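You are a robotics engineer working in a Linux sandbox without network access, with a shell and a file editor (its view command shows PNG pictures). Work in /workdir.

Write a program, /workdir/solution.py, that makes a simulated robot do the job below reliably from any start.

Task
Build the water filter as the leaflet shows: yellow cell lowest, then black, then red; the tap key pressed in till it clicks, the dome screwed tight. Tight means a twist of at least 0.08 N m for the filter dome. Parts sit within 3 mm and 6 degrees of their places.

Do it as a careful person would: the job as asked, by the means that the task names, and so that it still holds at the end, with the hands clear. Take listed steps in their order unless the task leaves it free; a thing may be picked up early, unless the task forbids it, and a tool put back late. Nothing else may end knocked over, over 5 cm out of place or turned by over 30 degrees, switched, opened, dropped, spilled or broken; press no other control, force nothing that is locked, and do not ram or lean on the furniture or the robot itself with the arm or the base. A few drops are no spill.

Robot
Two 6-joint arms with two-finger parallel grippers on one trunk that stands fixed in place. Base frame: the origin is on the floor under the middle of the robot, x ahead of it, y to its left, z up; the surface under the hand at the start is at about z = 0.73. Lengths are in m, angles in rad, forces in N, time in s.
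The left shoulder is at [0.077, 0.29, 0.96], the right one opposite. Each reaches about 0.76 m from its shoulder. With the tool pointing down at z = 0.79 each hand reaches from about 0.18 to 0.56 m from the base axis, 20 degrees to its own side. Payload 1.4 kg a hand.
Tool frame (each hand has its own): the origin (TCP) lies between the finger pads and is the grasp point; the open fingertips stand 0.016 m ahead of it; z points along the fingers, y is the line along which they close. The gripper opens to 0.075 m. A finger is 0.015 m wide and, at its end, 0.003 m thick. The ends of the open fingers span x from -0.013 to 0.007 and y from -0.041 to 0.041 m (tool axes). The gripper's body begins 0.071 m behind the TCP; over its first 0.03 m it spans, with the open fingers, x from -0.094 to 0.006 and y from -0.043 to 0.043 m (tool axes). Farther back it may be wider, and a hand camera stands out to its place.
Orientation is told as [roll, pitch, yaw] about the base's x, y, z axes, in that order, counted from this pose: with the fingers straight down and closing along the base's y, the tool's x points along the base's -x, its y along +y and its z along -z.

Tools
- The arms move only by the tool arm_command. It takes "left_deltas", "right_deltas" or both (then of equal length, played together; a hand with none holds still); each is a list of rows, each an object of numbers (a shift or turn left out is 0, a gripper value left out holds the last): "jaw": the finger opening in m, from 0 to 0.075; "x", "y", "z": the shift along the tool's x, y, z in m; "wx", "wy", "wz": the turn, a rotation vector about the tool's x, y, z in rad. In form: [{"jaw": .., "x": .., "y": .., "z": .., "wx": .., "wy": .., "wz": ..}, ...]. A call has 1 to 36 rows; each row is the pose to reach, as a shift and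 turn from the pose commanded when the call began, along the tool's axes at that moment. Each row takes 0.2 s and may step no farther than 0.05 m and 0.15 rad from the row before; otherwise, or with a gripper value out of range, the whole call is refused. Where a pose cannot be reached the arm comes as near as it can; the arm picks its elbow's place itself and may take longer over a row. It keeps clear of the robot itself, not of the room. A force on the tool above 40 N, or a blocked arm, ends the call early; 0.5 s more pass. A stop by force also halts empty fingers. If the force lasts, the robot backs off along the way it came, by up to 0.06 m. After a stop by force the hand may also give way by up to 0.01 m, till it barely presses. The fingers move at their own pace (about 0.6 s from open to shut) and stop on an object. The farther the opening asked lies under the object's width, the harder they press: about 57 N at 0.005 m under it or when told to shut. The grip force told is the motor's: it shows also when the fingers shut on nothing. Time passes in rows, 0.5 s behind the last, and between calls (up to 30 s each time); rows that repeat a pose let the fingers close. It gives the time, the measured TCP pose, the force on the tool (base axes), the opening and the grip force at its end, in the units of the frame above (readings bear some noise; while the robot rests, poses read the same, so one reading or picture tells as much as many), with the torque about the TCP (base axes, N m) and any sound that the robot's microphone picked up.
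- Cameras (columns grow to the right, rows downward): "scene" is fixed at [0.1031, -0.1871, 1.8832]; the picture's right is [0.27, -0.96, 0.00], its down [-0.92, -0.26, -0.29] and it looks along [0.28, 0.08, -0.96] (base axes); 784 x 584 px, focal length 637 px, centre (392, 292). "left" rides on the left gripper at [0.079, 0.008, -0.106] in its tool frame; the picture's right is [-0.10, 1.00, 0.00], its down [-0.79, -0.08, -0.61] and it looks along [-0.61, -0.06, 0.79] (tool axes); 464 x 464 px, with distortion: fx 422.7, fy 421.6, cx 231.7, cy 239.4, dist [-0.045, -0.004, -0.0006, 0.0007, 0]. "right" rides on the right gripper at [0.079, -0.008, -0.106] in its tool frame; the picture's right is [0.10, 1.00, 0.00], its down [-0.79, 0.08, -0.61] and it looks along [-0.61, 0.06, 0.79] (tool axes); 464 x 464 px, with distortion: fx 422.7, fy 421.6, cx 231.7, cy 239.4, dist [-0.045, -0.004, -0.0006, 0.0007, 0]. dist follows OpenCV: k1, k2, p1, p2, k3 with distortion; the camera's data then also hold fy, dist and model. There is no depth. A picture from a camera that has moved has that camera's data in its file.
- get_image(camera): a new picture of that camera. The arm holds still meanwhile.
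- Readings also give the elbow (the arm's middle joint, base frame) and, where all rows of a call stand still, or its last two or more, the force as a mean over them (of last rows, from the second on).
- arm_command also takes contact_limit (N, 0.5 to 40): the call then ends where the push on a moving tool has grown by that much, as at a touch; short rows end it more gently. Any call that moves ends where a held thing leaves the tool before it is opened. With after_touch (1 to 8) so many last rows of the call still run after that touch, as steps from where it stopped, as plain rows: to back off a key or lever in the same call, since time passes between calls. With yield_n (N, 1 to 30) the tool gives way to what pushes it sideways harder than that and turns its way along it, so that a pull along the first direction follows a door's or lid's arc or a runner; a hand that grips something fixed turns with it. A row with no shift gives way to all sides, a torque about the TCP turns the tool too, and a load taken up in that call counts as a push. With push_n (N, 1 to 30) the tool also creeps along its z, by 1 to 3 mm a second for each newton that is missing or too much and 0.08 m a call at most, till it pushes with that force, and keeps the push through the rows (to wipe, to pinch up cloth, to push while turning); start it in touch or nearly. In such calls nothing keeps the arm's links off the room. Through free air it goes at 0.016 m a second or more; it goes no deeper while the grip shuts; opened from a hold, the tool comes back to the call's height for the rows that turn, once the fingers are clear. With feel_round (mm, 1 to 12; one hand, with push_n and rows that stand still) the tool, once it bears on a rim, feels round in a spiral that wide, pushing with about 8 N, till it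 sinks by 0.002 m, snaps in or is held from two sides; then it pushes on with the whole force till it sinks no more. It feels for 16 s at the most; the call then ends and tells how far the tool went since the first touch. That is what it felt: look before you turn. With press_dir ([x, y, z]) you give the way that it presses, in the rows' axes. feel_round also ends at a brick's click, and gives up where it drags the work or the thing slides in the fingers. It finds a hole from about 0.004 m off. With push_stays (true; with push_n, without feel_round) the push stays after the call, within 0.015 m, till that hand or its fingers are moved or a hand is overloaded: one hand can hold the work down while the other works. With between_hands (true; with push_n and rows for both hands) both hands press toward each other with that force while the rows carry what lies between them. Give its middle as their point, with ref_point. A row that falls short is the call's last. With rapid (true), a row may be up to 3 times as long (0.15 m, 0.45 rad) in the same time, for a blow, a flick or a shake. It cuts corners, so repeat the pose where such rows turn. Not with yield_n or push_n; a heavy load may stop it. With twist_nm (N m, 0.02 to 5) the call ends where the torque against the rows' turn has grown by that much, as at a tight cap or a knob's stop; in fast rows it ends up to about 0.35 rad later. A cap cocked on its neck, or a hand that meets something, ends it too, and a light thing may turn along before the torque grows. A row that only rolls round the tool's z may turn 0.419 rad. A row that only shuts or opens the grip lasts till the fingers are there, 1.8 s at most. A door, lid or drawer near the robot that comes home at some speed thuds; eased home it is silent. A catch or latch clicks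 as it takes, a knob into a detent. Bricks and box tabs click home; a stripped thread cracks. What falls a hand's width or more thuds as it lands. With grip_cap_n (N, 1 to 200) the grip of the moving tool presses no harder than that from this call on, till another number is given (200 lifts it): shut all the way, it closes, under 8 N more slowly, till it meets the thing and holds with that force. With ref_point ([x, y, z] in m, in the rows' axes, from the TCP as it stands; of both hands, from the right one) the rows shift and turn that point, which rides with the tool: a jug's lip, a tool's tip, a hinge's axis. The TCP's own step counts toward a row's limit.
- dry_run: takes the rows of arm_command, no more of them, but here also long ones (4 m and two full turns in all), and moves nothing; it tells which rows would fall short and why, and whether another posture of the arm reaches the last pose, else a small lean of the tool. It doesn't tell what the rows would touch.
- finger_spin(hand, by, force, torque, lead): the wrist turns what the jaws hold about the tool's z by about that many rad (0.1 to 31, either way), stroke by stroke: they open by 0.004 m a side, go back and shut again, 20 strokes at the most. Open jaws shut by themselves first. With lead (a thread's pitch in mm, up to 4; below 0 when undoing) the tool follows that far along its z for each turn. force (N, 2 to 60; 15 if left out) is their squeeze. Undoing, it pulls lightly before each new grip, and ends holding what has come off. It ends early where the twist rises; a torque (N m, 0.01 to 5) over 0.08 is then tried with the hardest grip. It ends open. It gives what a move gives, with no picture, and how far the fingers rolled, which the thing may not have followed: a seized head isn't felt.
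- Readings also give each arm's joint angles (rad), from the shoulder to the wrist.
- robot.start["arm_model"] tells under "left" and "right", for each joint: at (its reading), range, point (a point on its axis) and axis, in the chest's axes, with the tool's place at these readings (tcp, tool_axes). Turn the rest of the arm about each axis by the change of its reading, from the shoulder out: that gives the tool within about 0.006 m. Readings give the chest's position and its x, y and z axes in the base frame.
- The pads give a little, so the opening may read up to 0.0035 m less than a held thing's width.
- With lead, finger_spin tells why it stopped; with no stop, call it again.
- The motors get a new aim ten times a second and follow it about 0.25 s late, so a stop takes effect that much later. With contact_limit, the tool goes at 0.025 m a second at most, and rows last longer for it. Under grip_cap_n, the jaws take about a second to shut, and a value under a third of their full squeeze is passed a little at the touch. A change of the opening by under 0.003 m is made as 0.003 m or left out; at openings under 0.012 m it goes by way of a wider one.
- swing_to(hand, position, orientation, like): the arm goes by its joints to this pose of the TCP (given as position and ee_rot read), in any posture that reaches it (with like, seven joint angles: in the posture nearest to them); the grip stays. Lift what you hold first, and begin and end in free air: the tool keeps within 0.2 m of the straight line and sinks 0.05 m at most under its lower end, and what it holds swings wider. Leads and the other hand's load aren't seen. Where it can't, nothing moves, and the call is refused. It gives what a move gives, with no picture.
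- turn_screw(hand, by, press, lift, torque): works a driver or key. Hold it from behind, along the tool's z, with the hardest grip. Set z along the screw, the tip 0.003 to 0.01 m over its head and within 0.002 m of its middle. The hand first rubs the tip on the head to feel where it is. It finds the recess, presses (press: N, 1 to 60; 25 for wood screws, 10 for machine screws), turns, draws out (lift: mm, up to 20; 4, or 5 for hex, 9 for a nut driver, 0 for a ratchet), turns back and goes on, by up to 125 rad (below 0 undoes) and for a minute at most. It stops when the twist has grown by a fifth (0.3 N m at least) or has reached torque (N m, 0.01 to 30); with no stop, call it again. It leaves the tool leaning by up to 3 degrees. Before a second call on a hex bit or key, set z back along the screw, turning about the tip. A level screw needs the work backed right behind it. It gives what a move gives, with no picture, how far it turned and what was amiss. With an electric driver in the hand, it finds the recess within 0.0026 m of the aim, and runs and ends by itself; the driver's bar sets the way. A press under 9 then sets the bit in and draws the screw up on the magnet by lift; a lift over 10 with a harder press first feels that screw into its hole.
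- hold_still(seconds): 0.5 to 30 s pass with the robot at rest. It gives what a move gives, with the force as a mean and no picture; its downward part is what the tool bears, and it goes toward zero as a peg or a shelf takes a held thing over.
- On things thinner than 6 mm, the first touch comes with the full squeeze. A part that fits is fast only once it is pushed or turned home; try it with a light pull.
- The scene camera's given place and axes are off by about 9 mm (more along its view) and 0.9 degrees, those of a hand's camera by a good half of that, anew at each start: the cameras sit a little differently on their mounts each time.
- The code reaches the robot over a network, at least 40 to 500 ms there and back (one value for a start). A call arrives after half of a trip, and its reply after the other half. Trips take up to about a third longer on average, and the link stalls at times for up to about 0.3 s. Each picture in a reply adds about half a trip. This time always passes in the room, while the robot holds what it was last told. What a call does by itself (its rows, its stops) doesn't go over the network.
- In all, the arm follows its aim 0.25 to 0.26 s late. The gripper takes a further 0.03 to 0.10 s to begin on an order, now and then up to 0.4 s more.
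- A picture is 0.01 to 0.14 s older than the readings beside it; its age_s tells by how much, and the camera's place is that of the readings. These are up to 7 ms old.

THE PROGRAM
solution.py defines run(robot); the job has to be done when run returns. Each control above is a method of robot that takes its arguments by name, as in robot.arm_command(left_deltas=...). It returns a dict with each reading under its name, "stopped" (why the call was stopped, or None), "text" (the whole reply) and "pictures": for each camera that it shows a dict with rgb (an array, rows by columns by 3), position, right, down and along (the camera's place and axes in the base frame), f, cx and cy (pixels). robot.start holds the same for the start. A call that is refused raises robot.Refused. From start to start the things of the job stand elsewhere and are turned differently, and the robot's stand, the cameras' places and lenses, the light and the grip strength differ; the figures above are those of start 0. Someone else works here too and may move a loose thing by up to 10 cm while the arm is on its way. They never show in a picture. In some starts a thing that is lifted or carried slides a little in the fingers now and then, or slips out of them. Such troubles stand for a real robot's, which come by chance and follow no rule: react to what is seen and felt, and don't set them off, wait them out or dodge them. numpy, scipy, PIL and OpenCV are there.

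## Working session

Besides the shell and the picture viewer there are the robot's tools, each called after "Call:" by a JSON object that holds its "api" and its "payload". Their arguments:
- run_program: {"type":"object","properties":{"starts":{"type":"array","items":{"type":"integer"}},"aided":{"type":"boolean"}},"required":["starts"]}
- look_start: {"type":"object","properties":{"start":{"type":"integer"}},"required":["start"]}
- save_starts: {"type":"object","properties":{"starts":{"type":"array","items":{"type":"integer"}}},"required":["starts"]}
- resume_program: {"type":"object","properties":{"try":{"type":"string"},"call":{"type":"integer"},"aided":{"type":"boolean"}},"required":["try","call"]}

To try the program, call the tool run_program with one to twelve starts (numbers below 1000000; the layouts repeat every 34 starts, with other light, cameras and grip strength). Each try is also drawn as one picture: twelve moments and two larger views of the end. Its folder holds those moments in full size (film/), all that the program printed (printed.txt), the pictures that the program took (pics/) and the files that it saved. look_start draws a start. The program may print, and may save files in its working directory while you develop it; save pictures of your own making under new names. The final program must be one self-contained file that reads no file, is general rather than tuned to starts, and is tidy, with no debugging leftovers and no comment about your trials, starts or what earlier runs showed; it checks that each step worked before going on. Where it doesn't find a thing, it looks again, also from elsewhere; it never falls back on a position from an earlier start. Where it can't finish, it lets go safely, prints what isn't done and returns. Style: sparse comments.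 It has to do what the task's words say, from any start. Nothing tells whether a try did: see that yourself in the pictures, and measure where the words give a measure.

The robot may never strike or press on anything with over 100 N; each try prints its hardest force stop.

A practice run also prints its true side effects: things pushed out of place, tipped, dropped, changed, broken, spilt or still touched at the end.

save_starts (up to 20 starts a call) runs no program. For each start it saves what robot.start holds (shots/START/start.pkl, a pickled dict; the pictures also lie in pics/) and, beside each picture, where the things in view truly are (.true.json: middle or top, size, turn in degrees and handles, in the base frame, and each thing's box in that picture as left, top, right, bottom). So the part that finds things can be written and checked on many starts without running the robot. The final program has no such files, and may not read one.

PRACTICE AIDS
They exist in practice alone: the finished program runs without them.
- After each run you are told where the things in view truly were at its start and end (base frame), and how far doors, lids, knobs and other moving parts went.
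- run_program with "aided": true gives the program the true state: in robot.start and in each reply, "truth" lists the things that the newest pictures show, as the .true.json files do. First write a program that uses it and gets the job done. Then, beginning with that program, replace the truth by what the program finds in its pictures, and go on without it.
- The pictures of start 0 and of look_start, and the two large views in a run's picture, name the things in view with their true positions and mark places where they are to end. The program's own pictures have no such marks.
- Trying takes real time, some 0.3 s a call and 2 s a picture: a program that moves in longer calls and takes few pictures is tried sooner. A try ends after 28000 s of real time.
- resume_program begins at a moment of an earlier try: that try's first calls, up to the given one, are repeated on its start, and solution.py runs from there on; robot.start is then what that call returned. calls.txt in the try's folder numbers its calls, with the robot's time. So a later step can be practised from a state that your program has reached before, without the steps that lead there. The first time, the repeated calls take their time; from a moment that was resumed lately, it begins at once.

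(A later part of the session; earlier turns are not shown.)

```bash
cd /workdir && cat dev/p3.py
```

```text
# ---------------------------------------------------------------- what is where

def doubt_of(across, up, tilt, spin):
    return np.diag(np.array([across, across, up, tilt, tilt, spin]) ** 2)


STANDING = doubt_of(0.02, 0.0002, 0.002, 0.001)
ANYHOW = doubt_of(0.02, 0.005, 0.2, 0.2)
LYING_KEY = turn(Y * 1.885)


def resting(shape, spot, R=np.eye(3), floor=BOARD):
    """The pose of a part turned by R that has its middle over spot and rests on the floor."""
    p = np.r_[spot[:2], 0] - R @ shape.middle
    return pose([p[0], p[1], floor - (shape.hull @ R[2]).min()], R)


class Thing:
    """A part for as long as it stays at one place; with a base, that place is expected relative to the base."""

    def __init__(self, name, T, doubt, base=None):
        self.name, self.shape, self.base = name, SHAPES[name], base
        self.pose, self.assumed = T, inverse(base.pose) @ T if base else T
        self.spread = self.doubt = doubt
        self.close_looks = 0

    @property
    def middle(self):
        return apply(self.pose, self.shape.middle)


class View:
    """The posture at which a picture was taken, and what was found in it."""

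    def __init__(self, arm=None, q=None, way=None):
        self.arm, self.q, self.way = arm, q, way
        self.weight = arm.weight(q) if arm else None
        self.sightings = []


class World:
    """Estimates the places of the parts together with the errors of both arms and of the scene camera."""

    JOINT_NOISE = np.array([0.7, 0.7, 0.7, 1.2, 1.2, 1.2]) * 1e-3
    SCENE_SPREAD = np.array([0.01, 0.01, 0.015, 0.016, 0.016, 0.016])
    FIT_NOISE = np.array([0.2 * MM] * 3 + [0.003] * 3)

    def __init__(self, arms, scene):
        self.arms, self.scene, self.scene_errors = arms, scene, np.zeros(6)
        self.things, self.views, self.slots = {}, [], {}
        self.middle, self.middle_known = np.array([0.43, 0.0]), False
        self.adjust()

    def camera(self, view):
        """A view's camera pose, the unknowns it depends on, how it does, and its own noise."""
        if view.arm is None:
            return nudged(self.scene, self.scene_errors), self.slots["scene"], np.eye(6), np.zeros((6, 6))
        T, J = view.arm.camera(view.q, view.way, view.weight)
        return T, self.slots[view.arm], J, J[:, :6] * self.JOINT_NOISE

    def note(self, view, camera, thing, match):
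        """Records a match; thing is None for the hand's own fingers."""
        E = np.c_[match.evidence[:, :6] @ both(camera[:3, :3]), match.evidence[:, 6]]
        view.sightings.append((thing, inverse(camera) @ match.pose, E))
        if view not in self.views:
            self.views.append(view)
            del self.views[24:-40]

    def add_view(self, view, H, b):
        camera, slot, J, noise = self.camera(view)
        rows = np.zeros((len(view.sightings), 6, len(b) + 1))
        shared, own = np.zeros((len(rows) * 6, 6)), np.eye(len(rows) * 6)
        for k, (thing, relative, E) in enumerate(view.sightings):
            T = thing.pose if thing else camera @ inverse(view.arm.mount())
            rows[k, :, -1] = r = E[:, :6] @ gap(inverse(camera) @ T, relative) + E[:, 6]
            by_thing = E[:, :6] @ both(camera[:3, :3].T)
            by_camera = -by_thing @ lever(T[:3, 3] - camera[:3, 3])
            block = slice(6 * k, 6 * k + 6)
            if thing:
                rows[k][:, self.slots[thing]] = by_thing
                rows[k][:, slot] = by_camera @ J
                shared[block] = by_camera @ noise
            else:
                rows[k][:, slot[12:18]] = by_camera @ J[:, 12:18]
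            by_size = by_thing[:, :3] @ (T[:3, 3] - camera[:3, 3]) * (0.001 + 0.1 * MM / thing.shape.girth if thing else 0)
            alone = np.eye(6) + (by_thing * self.FIT_NOISE ** 2) @ by_thing.T + np.outer(by_size, by_size)
            surprise = r @ np.linalg.solve(alone + shared[block] @ shared[block].T, r)
            own[block, block] = alone * (1 + surprise / 8) * (1 if thing else 4)
        rows = np.linalg.solve(np.linalg.cholesky(own + shared @ shared.T), rows.reshape(len(own), -1))
        used = np.flatnonzero(rows[:, :-1].any(0))
        H[np.ix_(used, used)] += rows[:, used].T @ rows[:, used]
        b[used] += rows[:, used].T @ rows[:, -1]

    def add_expectation(self, thing, H, b):
        slot, J, expected = self.slots[thing], np.eye(6), thing.assumed
        if thing.base:
            expected = thing.base.pose @ expected
            slot, J = np.r_[slot, self.slots[thing.base]], np.c_[J, -lever((expected - thing.base.pose)[:3, 3])]
        firmness = J.T @ np.linalg.inv(thing.spread)
        H[np.ix_(slot, slot)] += firmness @ J
        b[slot] += firmness @ gap(thing.pose, expected)

    def adjust(self, rounds=6):
        things = [thing for view in self.views for thing, _, _ in view.sightings if thing]
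        things += [thing for thing in self.things.values() if thing.base]
        things = list(dict.fromkeys(things + [thing.base for thing in things if thing.base]))
        sizes = [len(arm.errors) for arm in self.arms] + [6] * (1 + len(things))
        ends = np.cumsum(sizes)
        self.slots = {key: np.arange(end - size, end)
                      for key, size, end in zip([*self.arms, "scene", *things], sizes, ends)}
        for _ in range(rounds):
            H, b = np.zeros((ends[-1], ends[-1])), np.zeros(ends[-1])
            priors = [(arm.SPREAD, arm.errors - arm.USUAL) for arm in self.arms] + [(self.SCENE_SPREAD, self.scene_errors)]
            for slot, (spread, astray) in zip(self.slots.values(), priors):
                H[slot, slot], b[slot] = 1 / spread ** 2, astray / spread ** 2
            for thing in things:
                self.add_expectation(thing, H, b)
            for view in self.views:
                self.add_view(view, H, b)
            self.doubt = np.linalg.inv(H)
            step = -self.doubt @ b
            for arm in self.arms:
                arm.errors = arm.errors + step[self.slots[arm]]
            self.scene_errors = self.scene_errors + step[self.slots["scene"]]
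            for thing in things:
                slot = self.slots[thing]
                thing.pose, thing.doubt = nudged(thing.pose, step[slot]), self.doubt[np.ix_(slot, slot)]
            if step @ H @ step < 0.3:
                break

    def seeming_doubt(self, view, T, thing=None):
        """How uncertain a pose is as seen from a view: by the camera's errors and by the thing's own."""
        camera, slot, J, noise = self.camera(view)
        L = -lever(T[:3, 3] - camera[:3, 3])
        J, extra = L @ J, L @ noise @ noise.T @ L.T + np.diag(self.FIT_NOISE ** 2)
        if thing in self.slots:
            J, slot = np.c_[J, np.eye(6)], np.r_[slot, self.slots[thing]]
        elif thing:
            extra = extra + thing.doubt
        return J @ self.doubt[np.ix_(slot, slot)] @ J.T + extra

    def finger_sightings(self, arm):
        return sum(thing is None for view in self.views if view.arm is arm for thing, _, _ in view.sightings)

    def see_fingers(self, shot, view, opening):
        mount = view.arm.mount()
        tool = shot.camera @ inverse(mount)
        slot = self.slots[view.arm][12:18]
        L = both(tool[:3, :3]) @ lever(-mount[:3, 3])
        doubt = L @ self.doubt[np.ix_(slot, slot)] @ L.T + np.diag(self.FIT_NOISE ** 2) * 4
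        depths = (-2, -1, 0, 1, 2) if doubt[:3, :3].trace() > (3 * MM) ** 2 else (0,)
        match = shot.find(Shape([], lines=on_fingers(FINGER_OUTLINE, opening)),
                          [shifted(tool, shot.camera[:3, 2] * 4 * MM * d) for d in depths], doubt)
        if match.edges > 0.45:
            self.note(view, shot.camera, None, match)
            self.adjust()
            shot.camera = self.camera(view)[0]
        return match

    def screen(self, shot):
        shot.screens = [(thing.shape, thing.pose) for thing in self.things.values()]

    def recognise(self, shot, view, thing):
        """Looks for a known thing where it is expected."""
        doubt = self.seeming_doubt(view, thing.pose, thing) * 2
        match = shot.find(thing.shape, [thing.pose], doubt)
        if convincing(match):
            self.note(view, shot.camera, thing, match)
            thing.close_looks += view.arm is not None
            return match
        return None

    def recognise_all(self, shot, view, skip=()):
        """Refines the camera's pose and the things' places by all that the picture shows."""
        matches = {}
        self.screen(shot)
        for thing in sorted(self.things.values(), key=lambda t: -t.shape.girth):
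            if thing.name not in skip and (match := self.recognise(shot, view, thing)):
                matches[thing.name] = match
                moved = norm(shot.pixels(apply(match.pose, thing.shape.middle)) - shot.pixels(thing.middle))
                if moved > 4 or view.arm and thing.name in ("tank", "deck"):
                    self.refresh(shot, view)
        self.refresh(shot, view)
        return matches

    def refresh(self, shot, view):
        self.adjust()
        shot.camera = self.camera(view)[0]
        self.screen(shot)

    def spots(self, near=None, within=0.0):
        """Places at which to look for a part: all over the work top, or around a point."""
        grid = np.array(list(itertools.product(np.arange(0.19, 0.76, 0.06), np.arange(-0.6, 0.62, 0.06))))
        if near is not None:
            grid = grid - grid[len(grid) // 2 + 10] + near[:2]
            grid = grid[norm(grid - near[:2]) < within + 0.03]
        if self.middle_known:
            ahead, aside = (grid - self.middle).T
            grid = grid[(ahead > -0.26) & (ahead < 0.2) & (aside > -0.56) & (aside < 0.49)]
        return grid

    def floor(self, spot):
        ahead, aside = spot[:2] - self.middle
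        return TABLE if self.middle_known and (ahead < -0.21 or abs(aside) > 0.44) else BOARD

    def vacant(self, name, T):
        shape = SHAPES[name]
        middle = apply(T, shape.middle)
        return all(norm((middle - other.middle)[:2]) > shape.girth + other.shape.girth - 0.008
                   for other in self.things.values() if other.name != name)

    def seek(self, shot, view, name, spots, anyhow=False):
        """The best match for a part on one of the spots, lying as it usually does or anyhow."""
        shape = SHAPES[name]
        ahead = shot.camera[:3, 3] + shot.camera[:3, 2] * min(1, 1.3 * (shot.camera[2, 3] - BOARD))
        doubt = self.seeming_doubt(view, pose(ahead)) + (ANYHOW if anyhow else usual_spread(name))
        guesses = [resting(shape, spot, R, self.floor(spot)) for R in attitudes(name, anyhow) for spot in spots]
        return shot.find(shape, guesses, doubt, 24 if anyhow else 6, lambda T: self.vacant(name, T))

    def adopt(self, shot, view, name, match, anyhow=False):
        T = match.pose if anyhow else settled(name, match.pose, self.floor(match.pose[:3, 3]))
        thing = self.things[name] = Thing(name, T, ANYHOW if anyhow else usual_spread(name))
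        self.note(view, shot.camera, thing, match)
        self.refresh(shot, view)
        if name == "tank" and not self.middle_known:
            self.middle, self.middle_known = thing.pose[:2, 3].copy(), True

    def discover(self, shot, view):
        """Finds the missing parts that the picture shows plainly, the plainest first."""
        self.screen(shot)
        matches = {name: self.seek(shot, view, name, self.spots()) for name in SHAPES if name not in self.things}
        for name in sorted(matches, key=lambda n: -matches[n].quality - SHAPES[n].girth):
            if plain(matches[name]) and plain(match := self.seek(shot, view, name, self.spots())):
                self.adopt(shot, view, name, match)


def usual_spread(name):
    return STANDING + doubt_of(0, 0, 0, {"key": 0.2, "tank": 0.05}.get(name, 0))


def attitudes(name, anyhow):
    """Orientations in which to look for a part."""
    if not anyhow or name == "tank":
        return [turn(Z * a * math.pi / 8) @ LYING_KEY for a in range(16)] if name == "key" else [np.eye(3)]
    return [turn(Z * yaw) @ turn(Y * tilt) @ turn(Z * roll)
            for tilt in np.arange(5 if name in CELLS else 9) * math.pi / 8
            for yaw in np.linspace(0, 2 * math.pi, max(1, round(16 * math.sin(tilt))), False)
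            for roll in np.linspace(0, math.pi, 6 if name == "key" else 1, False)]


def settled(name, T, floor=BOARD):
    """The pose in which a part usually rests that is nearest to T."""
    R = turn(Z * math.atan2(T[1, 2], T[0, 2])) @ LYING_KEY if name == "key" else righted(T)[:3, :3]
    return resting(SHAPES[name], apply(T, SHAPES[name].middle), R, floor)


def convincing(match):
    return match.shown > 0.25 and match.edges > 0.5 and match.colour > 0.16 and match.quality > 0.45


def plain(match):
    return match.shown > 0.5 and match.edges > 0.58 and match.colour > 0.2 and match.quality > 0.52
```

```bash
cd /workdir && cat dev/p4.py; cat dev/spy.py; cat dev/x7.py
```

```text
# ---------------------------------------------------------------- moving the arms

JOINTS = [0, 1, 3, 4, 5, 6]


def between(A, B, stride, swing):
    """Poses on the straight way from A to B, without A."""
    d = gap(B, A)
    n = max(1, math.ceil(norm(d[:3]) / stride), math.ceil(norm(d[3:]) / swing))
    return [nudged(A, d * i / n) for i in range(1, n + 1)]


class Arm(Linkage):
    """Drives one arm's soft joints to true poses, making up for their friction."""

    STIFFNESS = np.array([80, 80, 80, 12, 12, 12])
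    FRICTION = np.array([5, 9, 6, 7, 7, 6]) * 1e-3
    FINE = np.array([0.6, 0.6, 0.6, 1.2, 1.2, 2]) * 1e-3

    def __init__(self, robot, side):
        super().__init__(side)
        self.robot = robot
        self.q, self.way, self.drive, self.offset = None, np.zeros(6), np.zeros(6), np.zeros(3)
        self.held, self.grip, self.jaw, self.other, self.heard = None, 0, WIDE, None, ""
        self.read(robot.start)
        self.command = self.nominal(self.q)

    def read(self, reply):
        q = np.array(reply[self.side + "_joint angles"])[JOINTS]
        if self.q is not None:
            self.way = np.clip(self.way + (q - self.q) / 0.003, -1, 1)
        self.q, self.opening, self.twist = q, reply[self.side + "_grip_width"], reply[self.side + "_ft_torque"][2]

    @property
    def pose(self):
        return self.tool(self.q, self.way)

    def jacobian(self, q):
        links = self.links(q)
        P, A = self.joint_lines(links)
        return np.vstack([np.cross(A, (links[5] @ self.rest)[:3, 3] - P).T, A.T])

    def strain(self):
        """How far the joints lie behind their command."""
        q = self.solve_nominal(self.command)
        return np.zeros(6) if q is None else q - self.q

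    def wrench(self):
        """The force and torque with which the tool presses, from the joints' strain."""
        scale = 1 / (self.STIFFNESS * self.FRICTION)
        J = self.jacobian(self.q).T * scale[:, None]
        torque = self.STIFFNESS * self.strain()
        return np.linalg.solve(J.T @ J + np.diag([1e-3] * 3 + [4] * 3), J.T @ (torque * scale))

    def send(self, commands, **options):
        """Plays joint commands, a row each. Tells why the arm stopped short, if it did."""
        poses = []
        for T in self.nominal(np.clip(commands, self.LOW, self.HIGH)):
            poses += between(poses[-1] if poses else self.command, T, 0.048, 0.145)
        while poses:
            batch, poses = poses[:36], poses[36:]
            steps = [gap(inverse(self.command) @ T, np.eye(4)).tolist() for T in batch]
            rows = [dict(zip(("x", "y", "z", "wx", "wy", "wz"), step), jaw=self.jaw) for step in steps]
            try:
                reply = self.robot.arm_command(**{self.side + "_deltas": rows}, **options)
            except self.robot.Refused as refusal:
                raise Failed(f"a move was refused ({refusal})") from refusal
            self.read(reply)
            self.other.read(reply)
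            self.heard += reply["text"]
            stopped = reply["stopped"] or "out of reach" in reply["text"]
            self.command = self.nominal(self.q) if stopped else batch[-1]
            if stopped:
                self.drive[:] = 0
            for arm in (self, self.other):
                if arm.held and (arm.opening < arm.grip / 2 or arm is self and "left the tool" in reply["text"]):
                    lost, arm.held = arm.held, None
                    raise Dropped(lost.name, arm.pose[:3, 3])
            if stopped:
                return stopped
        return None

    def follow(self, postures, push=np.zeros(6), **options):
        """Moves the joints through the postures, pressing with a force and torque (or one for each posture)."""
        commands, mark = [], self.q.copy()
        for q, load in zip(postures, np.broadcast_to(push, (len(postures), 6))):
            turned = abs(q - mark) > self.FINE
            self.drive = np.where(turned, np.sign(q - mark), self.drive)
            mark = np.where(turned, q, mark)
            commands.append(q + self.drive * self.FRICTION + self.jacobian(q).T @ load / self.STIFFNESS)
        return self.send(commands, **options)

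    def line(self, *poses, stride=0.02, swing=0.1):
        """Postures on the straight ways from the present pose through the given ones."""
        corners = [self.pose] + [shifted(T, self.offset) for T in poses]
        postures = [self.solve(T, -0.01) for A, B in itertools.pairwise(corners) for T in between(A, B, stride, swing)]
        if any(q is None for q in postures):
            raise Unreachable
        return postures

    def glide(self, *poses, stride=0.02):
        if self.follow(self.line(*poses, stride=stride)):
            raise Failed("the arm met something")

    def settle(self, T, back=Z, within=1.2 * MM):
        """Brings the free tool to T, with fresh run-ups from the direction back where one move isn't exact enough."""
        self.glide(shifted(T, 0.008 * back), shifted(T, 0.002 * back), T, stride=0.008)
        for leniency in (1, 1.1, 1.3, 1.6, 2):
            miss = gap(T, self.pose)[:3]
            if norm(miss) < within * leniency:
                break
            self.offset = np.clip(self.offset + 0.45 * miss, -0.006, 0.006)
            self.glide(*(shifted(T, away * back) for away in (0.01, 0.01, 0.002, 0)), stride=0.005)

    def set_jaw(self, opening, rows=3, **options):
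        self.jaw = float(np.clip(opening, 0, WIDE))
        return self.send([self.q] * rows, **options)


class Body:
    """Balls that cover an arm, for keeping it clear of things."""

    LINKS = [(1, 0.08, 1.06, 0.04), (1, 0.08, 1.15, 0.04), (1, 0.08, 1.224, 0.05), (2, 0.13, 1.284, 0.045),
             (2, 0.2, 1.284, 0.035), (2, 0.26, 1.284, 0.035), (2, 0.325, 1.284, 0.043), (3, 0.365, 1.265, 0.04),
             (3, 0.385, 1.21, 0.04), (4, 0.325, 1.21, 0.042), (5, 0.325, 1.165, 0.036)]
    WRIST = 9
    HAND = [(x, y, -87, 17) for x in (-79, -56, -33, -10) for y in (-36, -12, 12, 36)] + \
           [(x, 0, -122, 11) for x in (0, 20, 40, 60)] + [(86, 0, -115, 20)]
    FINGER = [(4.5, 1.4, 14.8, 1.5), (-4, 1.4, 14.8, 1.5), (4, 2.2, 8, 2.2), (-9, 2.2, 8, 2.2), (3.5, 2.8, 0, 2.8),
              (-16, 2.8, 0, 2.8), (2.5, 3.8, -11, 3.8), (-11, 3.8, -11, 3.8), (-24, 3.8, -11, 3.8)] + \
             [(6 - r - share * width, r + 0.5, z, r) for z, r, width in ((-22, 6, 33), (-35, 8.5, 40), (-50, 11.5, 48), (-64, 12, 74))
              for share in (0, 0.5, 1)]

    def __init__(self, arm, opening, held=None):
        self.arm = arm
        links = np.array(self.LINKS)
        self.link, self.on_link = links[:, 0].astype(int), np.c_[links[:, 1], np.full(len(links), 0.3 * arm.sign), links[:, 2]]
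        finger = np.array(self.FINGER)
        balls = [np.array(self.HAND) * MM] + [np.c_[c, finger[:, 3]] * MM for c in on_fingers(finger[:, :3], opening)]
        if held:
            balls.append(np.c_[apply(held.pose, held.shape.corners), np.full(len(held.shape.corners), 2 * MM)])
        self.on_tool = np.vstack(balls)[:, :3]
        self.radii = np.r_[links[:, 3], np.vstack(balls)[:, 3]]
        self.tips = np.r_[np.zeros(len(links), bool), self.on_tool[:, 2] > -0.04]

    def centres(self, postures):
        arm = self.arm
        links = arm.shoulder() @ arm.links(postures + arm.slip(arm.weight(postures[len(postures) // 2]), 0))
        carriers, tool = links[:, self.link], links[:, 5] @ arm.rest
        on_link = (carriers[..., :3, :3] @ self.on_link[..., None])[..., 0] + carriers[..., :3, 3]
        return np.concatenate([on_link, self.on_tool @ tool[:, :3, :3].transpose(0, 2, 1) + tool[:, None, :3, 3]], 1)


class Room:
    """What one arm has to keep clear of: the furniture, the parts and the other arm.

    The fingertips need only a fifth of the margin from the parts named in snug, and then from the board.
    A wary arm also stays higher than the parts whose places aren't known.
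    """

    def __init__(self, world, arm, opening=None, held=None, ignore=(), snug=(), alone=False, wary=False):
        self.arm, self.body = arm, Body(arm, max(arm.opening, arm.jaw) if opening is None else opening, held)
        self.things = [thing for thing in world.things.values() if thing.name not in ignore]
        self.middle, self.snug = world.middle, snug
        known = [*world.things, *(a.held.name for a in world.arms if a.held)]
        self.level = BOARD + wary * max([shape.height for name, shape in SHAPES.items() if name not in known], default=0)
        other = Body(arm.other, arm.other.opening, arm.other.held)
        self.others = None if alone else (other.centres(arm.other.q[None])[0], other.radii)

    def clearance(self, postures):
        centres, radii = self.body.centres(np.array(postures)), self.body.radii
        radii, slack = (np.broadcast_to(a, centres.shape[:2]) for a in (radii, 1 + 4 * self.body.tips * bool(self.snug)))
        x, y, z = np.moveaxis(centres, -1, 0)
        ahead, aside = x - self.middle[0], y - self.middle[1]
        board = np.maximum.reduce([z - self.level, abs(aside) - 0.432, -0.202 - ahead])
        back_lip = np.maximum.reduce([0.146 - ahead, z - 0.755, abs(aside) - 0.432])
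        leaflet = np.maximum((0.16 + (z - TABLE) * 0.45 - ahead) * 0.9, aside + 0.08)
        towel = np.maximum(aside + 0.6, z - 0.82)
        own_stand = np.maximum(x - 0.19, z - 0.9)
        own_trunk = np.maximum(x - 0.1, abs(y) - 0.15)
        free = np.minimum((np.minimum.reduce([z - TABLE, board, back_lip, leaflet]) - radii) * slack,
                          np.minimum.reduce([towel, own_stand, own_trunk, 0.485 - aside, 0.32 - ahead]) - radii)
        for thing in self.things:
            near = norm(centres - thing.middle) < thing.shape.radius + thing.shape.height / 2 + radii + 0.03
            apart = thing.shape.distance(apply(inverse(thing.pose), centres[near])) - radii[near]
            free[near] = np.minimum(free[near], apart * (slack[near] if thing.name in self.snug else 1))
        wrist_over_shoulder = norm(centres[:, Body.WRIST, :2] - self.arm.pivots[0, :2]) - 0.06
        free = np.minimum(free.min(1), wrist_over_shoulder)
        if self.others is not None:
            points, sizes = self.others
            close = norm(np.clip(points, centres.min((0, 1)), centres.max((0, 1))) - points) < 0.13
            if close.any():
                apart = cdist(centres.reshape(-1, 3), points[close]) - sizes[close]
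                free = np.minimum(free, (apart.min(1).reshape(len(free), -1) - radii).min(1) - 0.012)
        return free

    def route(self, goal, margin, rng):
        """A short chain of postures to the goal that keeps the margin, or as much of it as its ends do."""
        lengths = np.array([0.4, 0.45, 0.35, 0.2, 0.2, 0.08])
        nodes = np.array([self.arm.q, goal])
        ends = np.minimum(self.clearance(nodes) - 1.5 * MM, margin)

        def passable(a, b):
            q = np.linspace(a, b, 2 + int(norm((b - a) * lengths) / 0.008))
            needed = np.minimum((ends + 0.2 * norm((q[:, None] - nodes[:2]) * lengths)).min(1), margin)
            return (self.clearance(q[::3]) >= needed[::3]).all() and (self.clearance(q) >= needed).all()

        if passable(*nodes):
            return list(nodes)
        for T in map(self.arm.tool, nodes):
            ways_out = [self.arm.solve(shifted(T, unit(way) * length))
                        for way in (Z, -T[:3, 2], Z - X, 0.3 * Z - X) for length in (0.03, 0.07, 0.13)]
            nodes = np.vstack([nodes, *(q for q in ways_out if q is not None)])
        cost, checked, seeds = np.zeros((0, 0)), set(), nodes
        for spread in (0.15, 0.25, 0.15, 0.35, 0.25, 0.5, 0.7):
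            a, b = seeds[rng.integers(len(seeds), size=(2, 70))]
            more = a + rng.uniform(0, 0.6, (70, 1)) * (b - a) + rng.normal(size=(70, 6)) * spread * [0.6, 1, 1, 1, 0.6, 0.6]
            more = np.clip(more + [0, -0.6 * spread, 0, 0, 0, 0], self.arm.LOW + 0.1, self.arm.HIGH - 0.1)
            nodes = np.vstack([nodes, more[self.clearance(more) > margin]])
            before, cost = cost, cdist(nodes * lengths, nodes * lengths) ** (1 + spread) + 0.02
            cost[:len(before), :len(before)] *= before > 0
            for _ in range(120):
                towards_goal = dijkstra(cost, indices=1, return_predecessors=True)[1]
                chain = [0]
                while towards_goal[chain[-1]] >= 0:
                    chain.append(towards_goal[chain[-1]])
                if chain[-1] != 1:
                    break
                for i, j in itertools.pairwise(chain):
                    if (i, j) not in checked and not passable(nodes[i], nodes[j]):
                        cost[i, j] = cost[j, i] = 0
                        break
                    checked.add((i, j))
                else:
                    return list(nodes[chain])
        if margin > 0.008:
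            return self.route(goal, margin / 2, rng)
        raise Failed("no free way for the arm")


def paced(arm, chain):
    """Postures along a chain, a row apart, that ease off towards its end."""
    fine = np.vstack([np.linspace(a, b, 25)[1:] for a, b in itertools.pairwise(chain)])
    fine = np.vstack([chain[0], fine])
    T = arm.nominal(fine)
    turned = Rotation.from_matrix(T[1:, :3, :3] @ T[:-1, :3, :3].transpose(0, 2, 1)).magnitude()
    rows = np.maximum.reduce([norm(np.diff(T[:, :3, 3], axis=0)) / 0.04, turned / 0.13, abs(np.diff(fine, axis=0)).max(1) / 0.16])
    along = np.r_[0, np.cumsum(rows)]
    marks = np.linspace(0, along[-1], math.ceil(along[-1]) + 1)
    marks = np.r_[marks[1:-1], along[-1] - min(0.25, along[-1] / 4), along[-1]]
    return list(np.array([np.interp(marks, along, column) for column in fine.T]).T)


# ======== development only
import pickle, time, traceback
np.set_printoptions(precision=4, suppress=True, linewidth=170)
SHORT={'filter tank':'tank','tap key':'key','mineral stone case':'case','filter deck':'deck','cartridge sleeve':'sleeve','sand cell':'yellow','charcoal cell':'black','resin cell':'red','filter dome':'dome','tank ring':'ring','tank lid':'lid','teak board':'board'}
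class Spy:
    def __init__(s,r): s.r=r; s.start=r.start; s.Refused=r.Refused; s.log=[]; s.tag=''; s.truth={}; s.fits=[]; s.t=0; s.eat(r.start)
    def eat(s,o): s.truth.update({SHORT[t['name']]:t for t in o.get('truth',[]) if t['name'] in SHORT}); s.t=o.get('t',s.t)
    def __getattr__(s,n):
        def f(**k):
            o=getattr(s.r,n)(**k); s.log.append(dict(o,call=n,tag=s.tag,args=k)); s.eat(o)
            if o.get('stopped'): log('   [stop]',o['stopped'])
            for l in o.get('text','').split('\n'):
                if 'sound' in l or 'heard' in l or 'out of reach' in l: log('   [txt]',l)
            return o
        return f
SPY=None
def log(*a):
    with open('dev.txt','a') as f: print(f'[{len(SPY.log)} {SPY.t:.0f}s]',*a,file=f)
def mm(v): return (np.asarray(v)*1e3).round(1)
_init=Shot.__init__
def _i(self,*a): _init(self,*a); self.index=len(SPY.log)-1
Shot.__init__=_i
_find=Shot.find
def _f(self,shape,*a,**k):
    m=_find(self,shape,*a,**k)
    if m.pose is not None and m.shown>.1: SPY.fits.append((self.index,next((n for n,s in SHAPES.items() if s is shape),None),inverse(self.camera)@m.pose,m.edges,m.colour,m.shown,self.camera,np.packbits(self.masked>0)))
    return m
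Shot.find=_f
def spied(f):
    def run(robot):
        global SPY
        SPY=Spy(robot)
        try: f(SPY)
        except Exception: log(traceback.format_exc()[-900:])
        finally: pickle.dump((robot.start,SPY.log),open('log.pkl','wb')); pickle.dump(SPY.fits,open('fits.pkl','wb')); pickle.dump(FOLLOW,open('follow.pkl','wb')); print('cpu',round(time.process_time()))
    return run
FOLLOW=[]
_fo=Arm.follow
def _follow(self,postures,push=np.zeros(6),**k):
    q0=self.q.copy(); r=_fo(self,postures,push,**k)
    FOLLOW.append(dict(side=self.side,q0=q0,P=np.array(postures),q=self.q.copy(),drive=self.drive.copy(),push=np.array(push),held=self.held and self.held.name,stop=r,strain=self.strain(),i=len(SPY.log)-1)); return r
Arm.follow=_follow
def rel(a,b): return mm(gap(a,b))
def wrap(cls,name,after=None,before=None):
    f=getattr(cls,name)
    def g(self,*a,**k):
        c=before(self,*a,**k) if before else None
        try: r=f(self,*a,**k)
        except Failed as e:
            if not getattr(e,'told',0): e.told=1; log('  FAIL in',name,':',e,'@',[x.name+':%d'%x.lineno for x in traceback.extract_tb(e.__traceback__) if x.name!='g'][:4])
            raise
        if after: after(self,r,c,*a,**k)
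        return r
    setattr(cls,name,g)
def tru(n):
    t=SPY.truth; return (mm(np.array(t[n]['centre'])-t['tank']['centre']-[.019,0,0]).round().astype(int).tolist(),t[n]['tilt'],t[n]['yaw']) if n in t else None
def save(s,n):
    r=s.robot; s.robot=s.left.robot=s.right.robot=None; import copyreg,io
    class P(pickle.Pickler):
        def persistent_id(_,o): return o.__name__ if isinstance(o,type) and globals().get(o.__name__) is o and o.__name__ in('Builder','Arm','World','Thing','View','Shape') else None
    with open(f'state_{n}.pkl','wb') as f: P(f).dump(s)
    s.robot=s.left.robot=s.right.robot=r
def load(f,robot):
    class U(pickle.Unpickler):
        def persistent_load(_,i): return globals()[i]
    s=U(f).load(); s.robot=s.left.robot=s.right.robot=robot
    for t in list(s.things.values())+[x[0] for v in s.world.views for x in v.sightings if x[0]]: t.shape=SHAPES[t.name]
    return s
def _tag(s,n): SPY.tag=n; log('==',n); save(s,n)
wrap(Builder,'do_step',before=_tag)
wrap(Builder,'fit')
wrap(Builder,'survey',lambda s,r,c:log('survey missing',[n for n in SHAPES if n not in s.things or not s.things[n].close_looks]))
wrap(Builder,'inspect',lambda s,r,c,n,p:log(' inspect',n,p.round(3),r,r and ('tilt %.0f'%math.degrees(tilt_of(s.things[n].pose)),mm(s.things[n].middle-s.things['tank'].pose[:3,3]-.0625*Z)),tru(n)))
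wrap(Builder,'pick',lambda s,r,c,t,a,h,S:log(' pick',t.name,a.side,'awk %.2f w %.1f/%.1f'%(h.awkward/.6,a.grip*1e3,a.opening*1e3),rel(a.held.pose,inverse(h.hand))[[0,2,4]]))
wrap(Builder,'gauge',lambda s,r,c,a,*cs:(r==0 or a.held.assumed is not c[0] or norm(gap(a.held.pose,c[1])[:3])>.0015) and log('  gauge',r,'SLID' if a.held.assumed is not c[0] else '',rel(a.held.pose,c[1])),before=lambda s,a,*cs:(a.held.assumed,a.held.pose))
wrap(Builder,'stroke',lambda s,r,c,a,h,sp,p:log('  stroke',a.side,r,'F %.1f was proud %.1f'%(p,s.proud('dome')*1e3),s.twists[c:],[SPY.truth[n]['yaw'] for n in('dome','deck','tank')],SPY.truth['dome']['centre'][2]),before=lambda s,*a:len(s.twists))
wrap(Builder,'tighten',lambda s,r,c:log(' tightened proud %.1f'%(s.proud('dome')*1e3),tru('dome')))
wrap(Builder,'enter',lambda s,r,c,a,m,d,ra,l,t:log(' enter lean',l,'depth',mm(d),'short',mm(r),rel(a.pose@a.held.pose,m)[[0,1,3,4]]))
wrap(Builder,'press_key',lambda s,r,c,a,S:log(' press',r,rel(a.pose@a.held.pose,s.seat('key')@S),FOLLOW[-2]['push'][2]))
wrap(Builder,'check',lambda s,r,c,n,cs:log(' check',n,r,n in s.things and rel(s.things[n].pose,s.seat(n))[:5],'true',tru(n)))
wrap(Builder,'put_down',lambda s,r,c,a:log(' put down',c,s.things[c].middle.round(3),'tilt %.2f'%tilt_of(s.things[c].pose)),before=lambda s,a:a.held.name)
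wrap(Builder,'hand_over',lambda s,r,c,g,h:log(' handed over w %.1f'%(g.other.grip*1e3),rel(g.other.held.pose,inverse(h.hand))))
_run=run
run=spied(_run)
```

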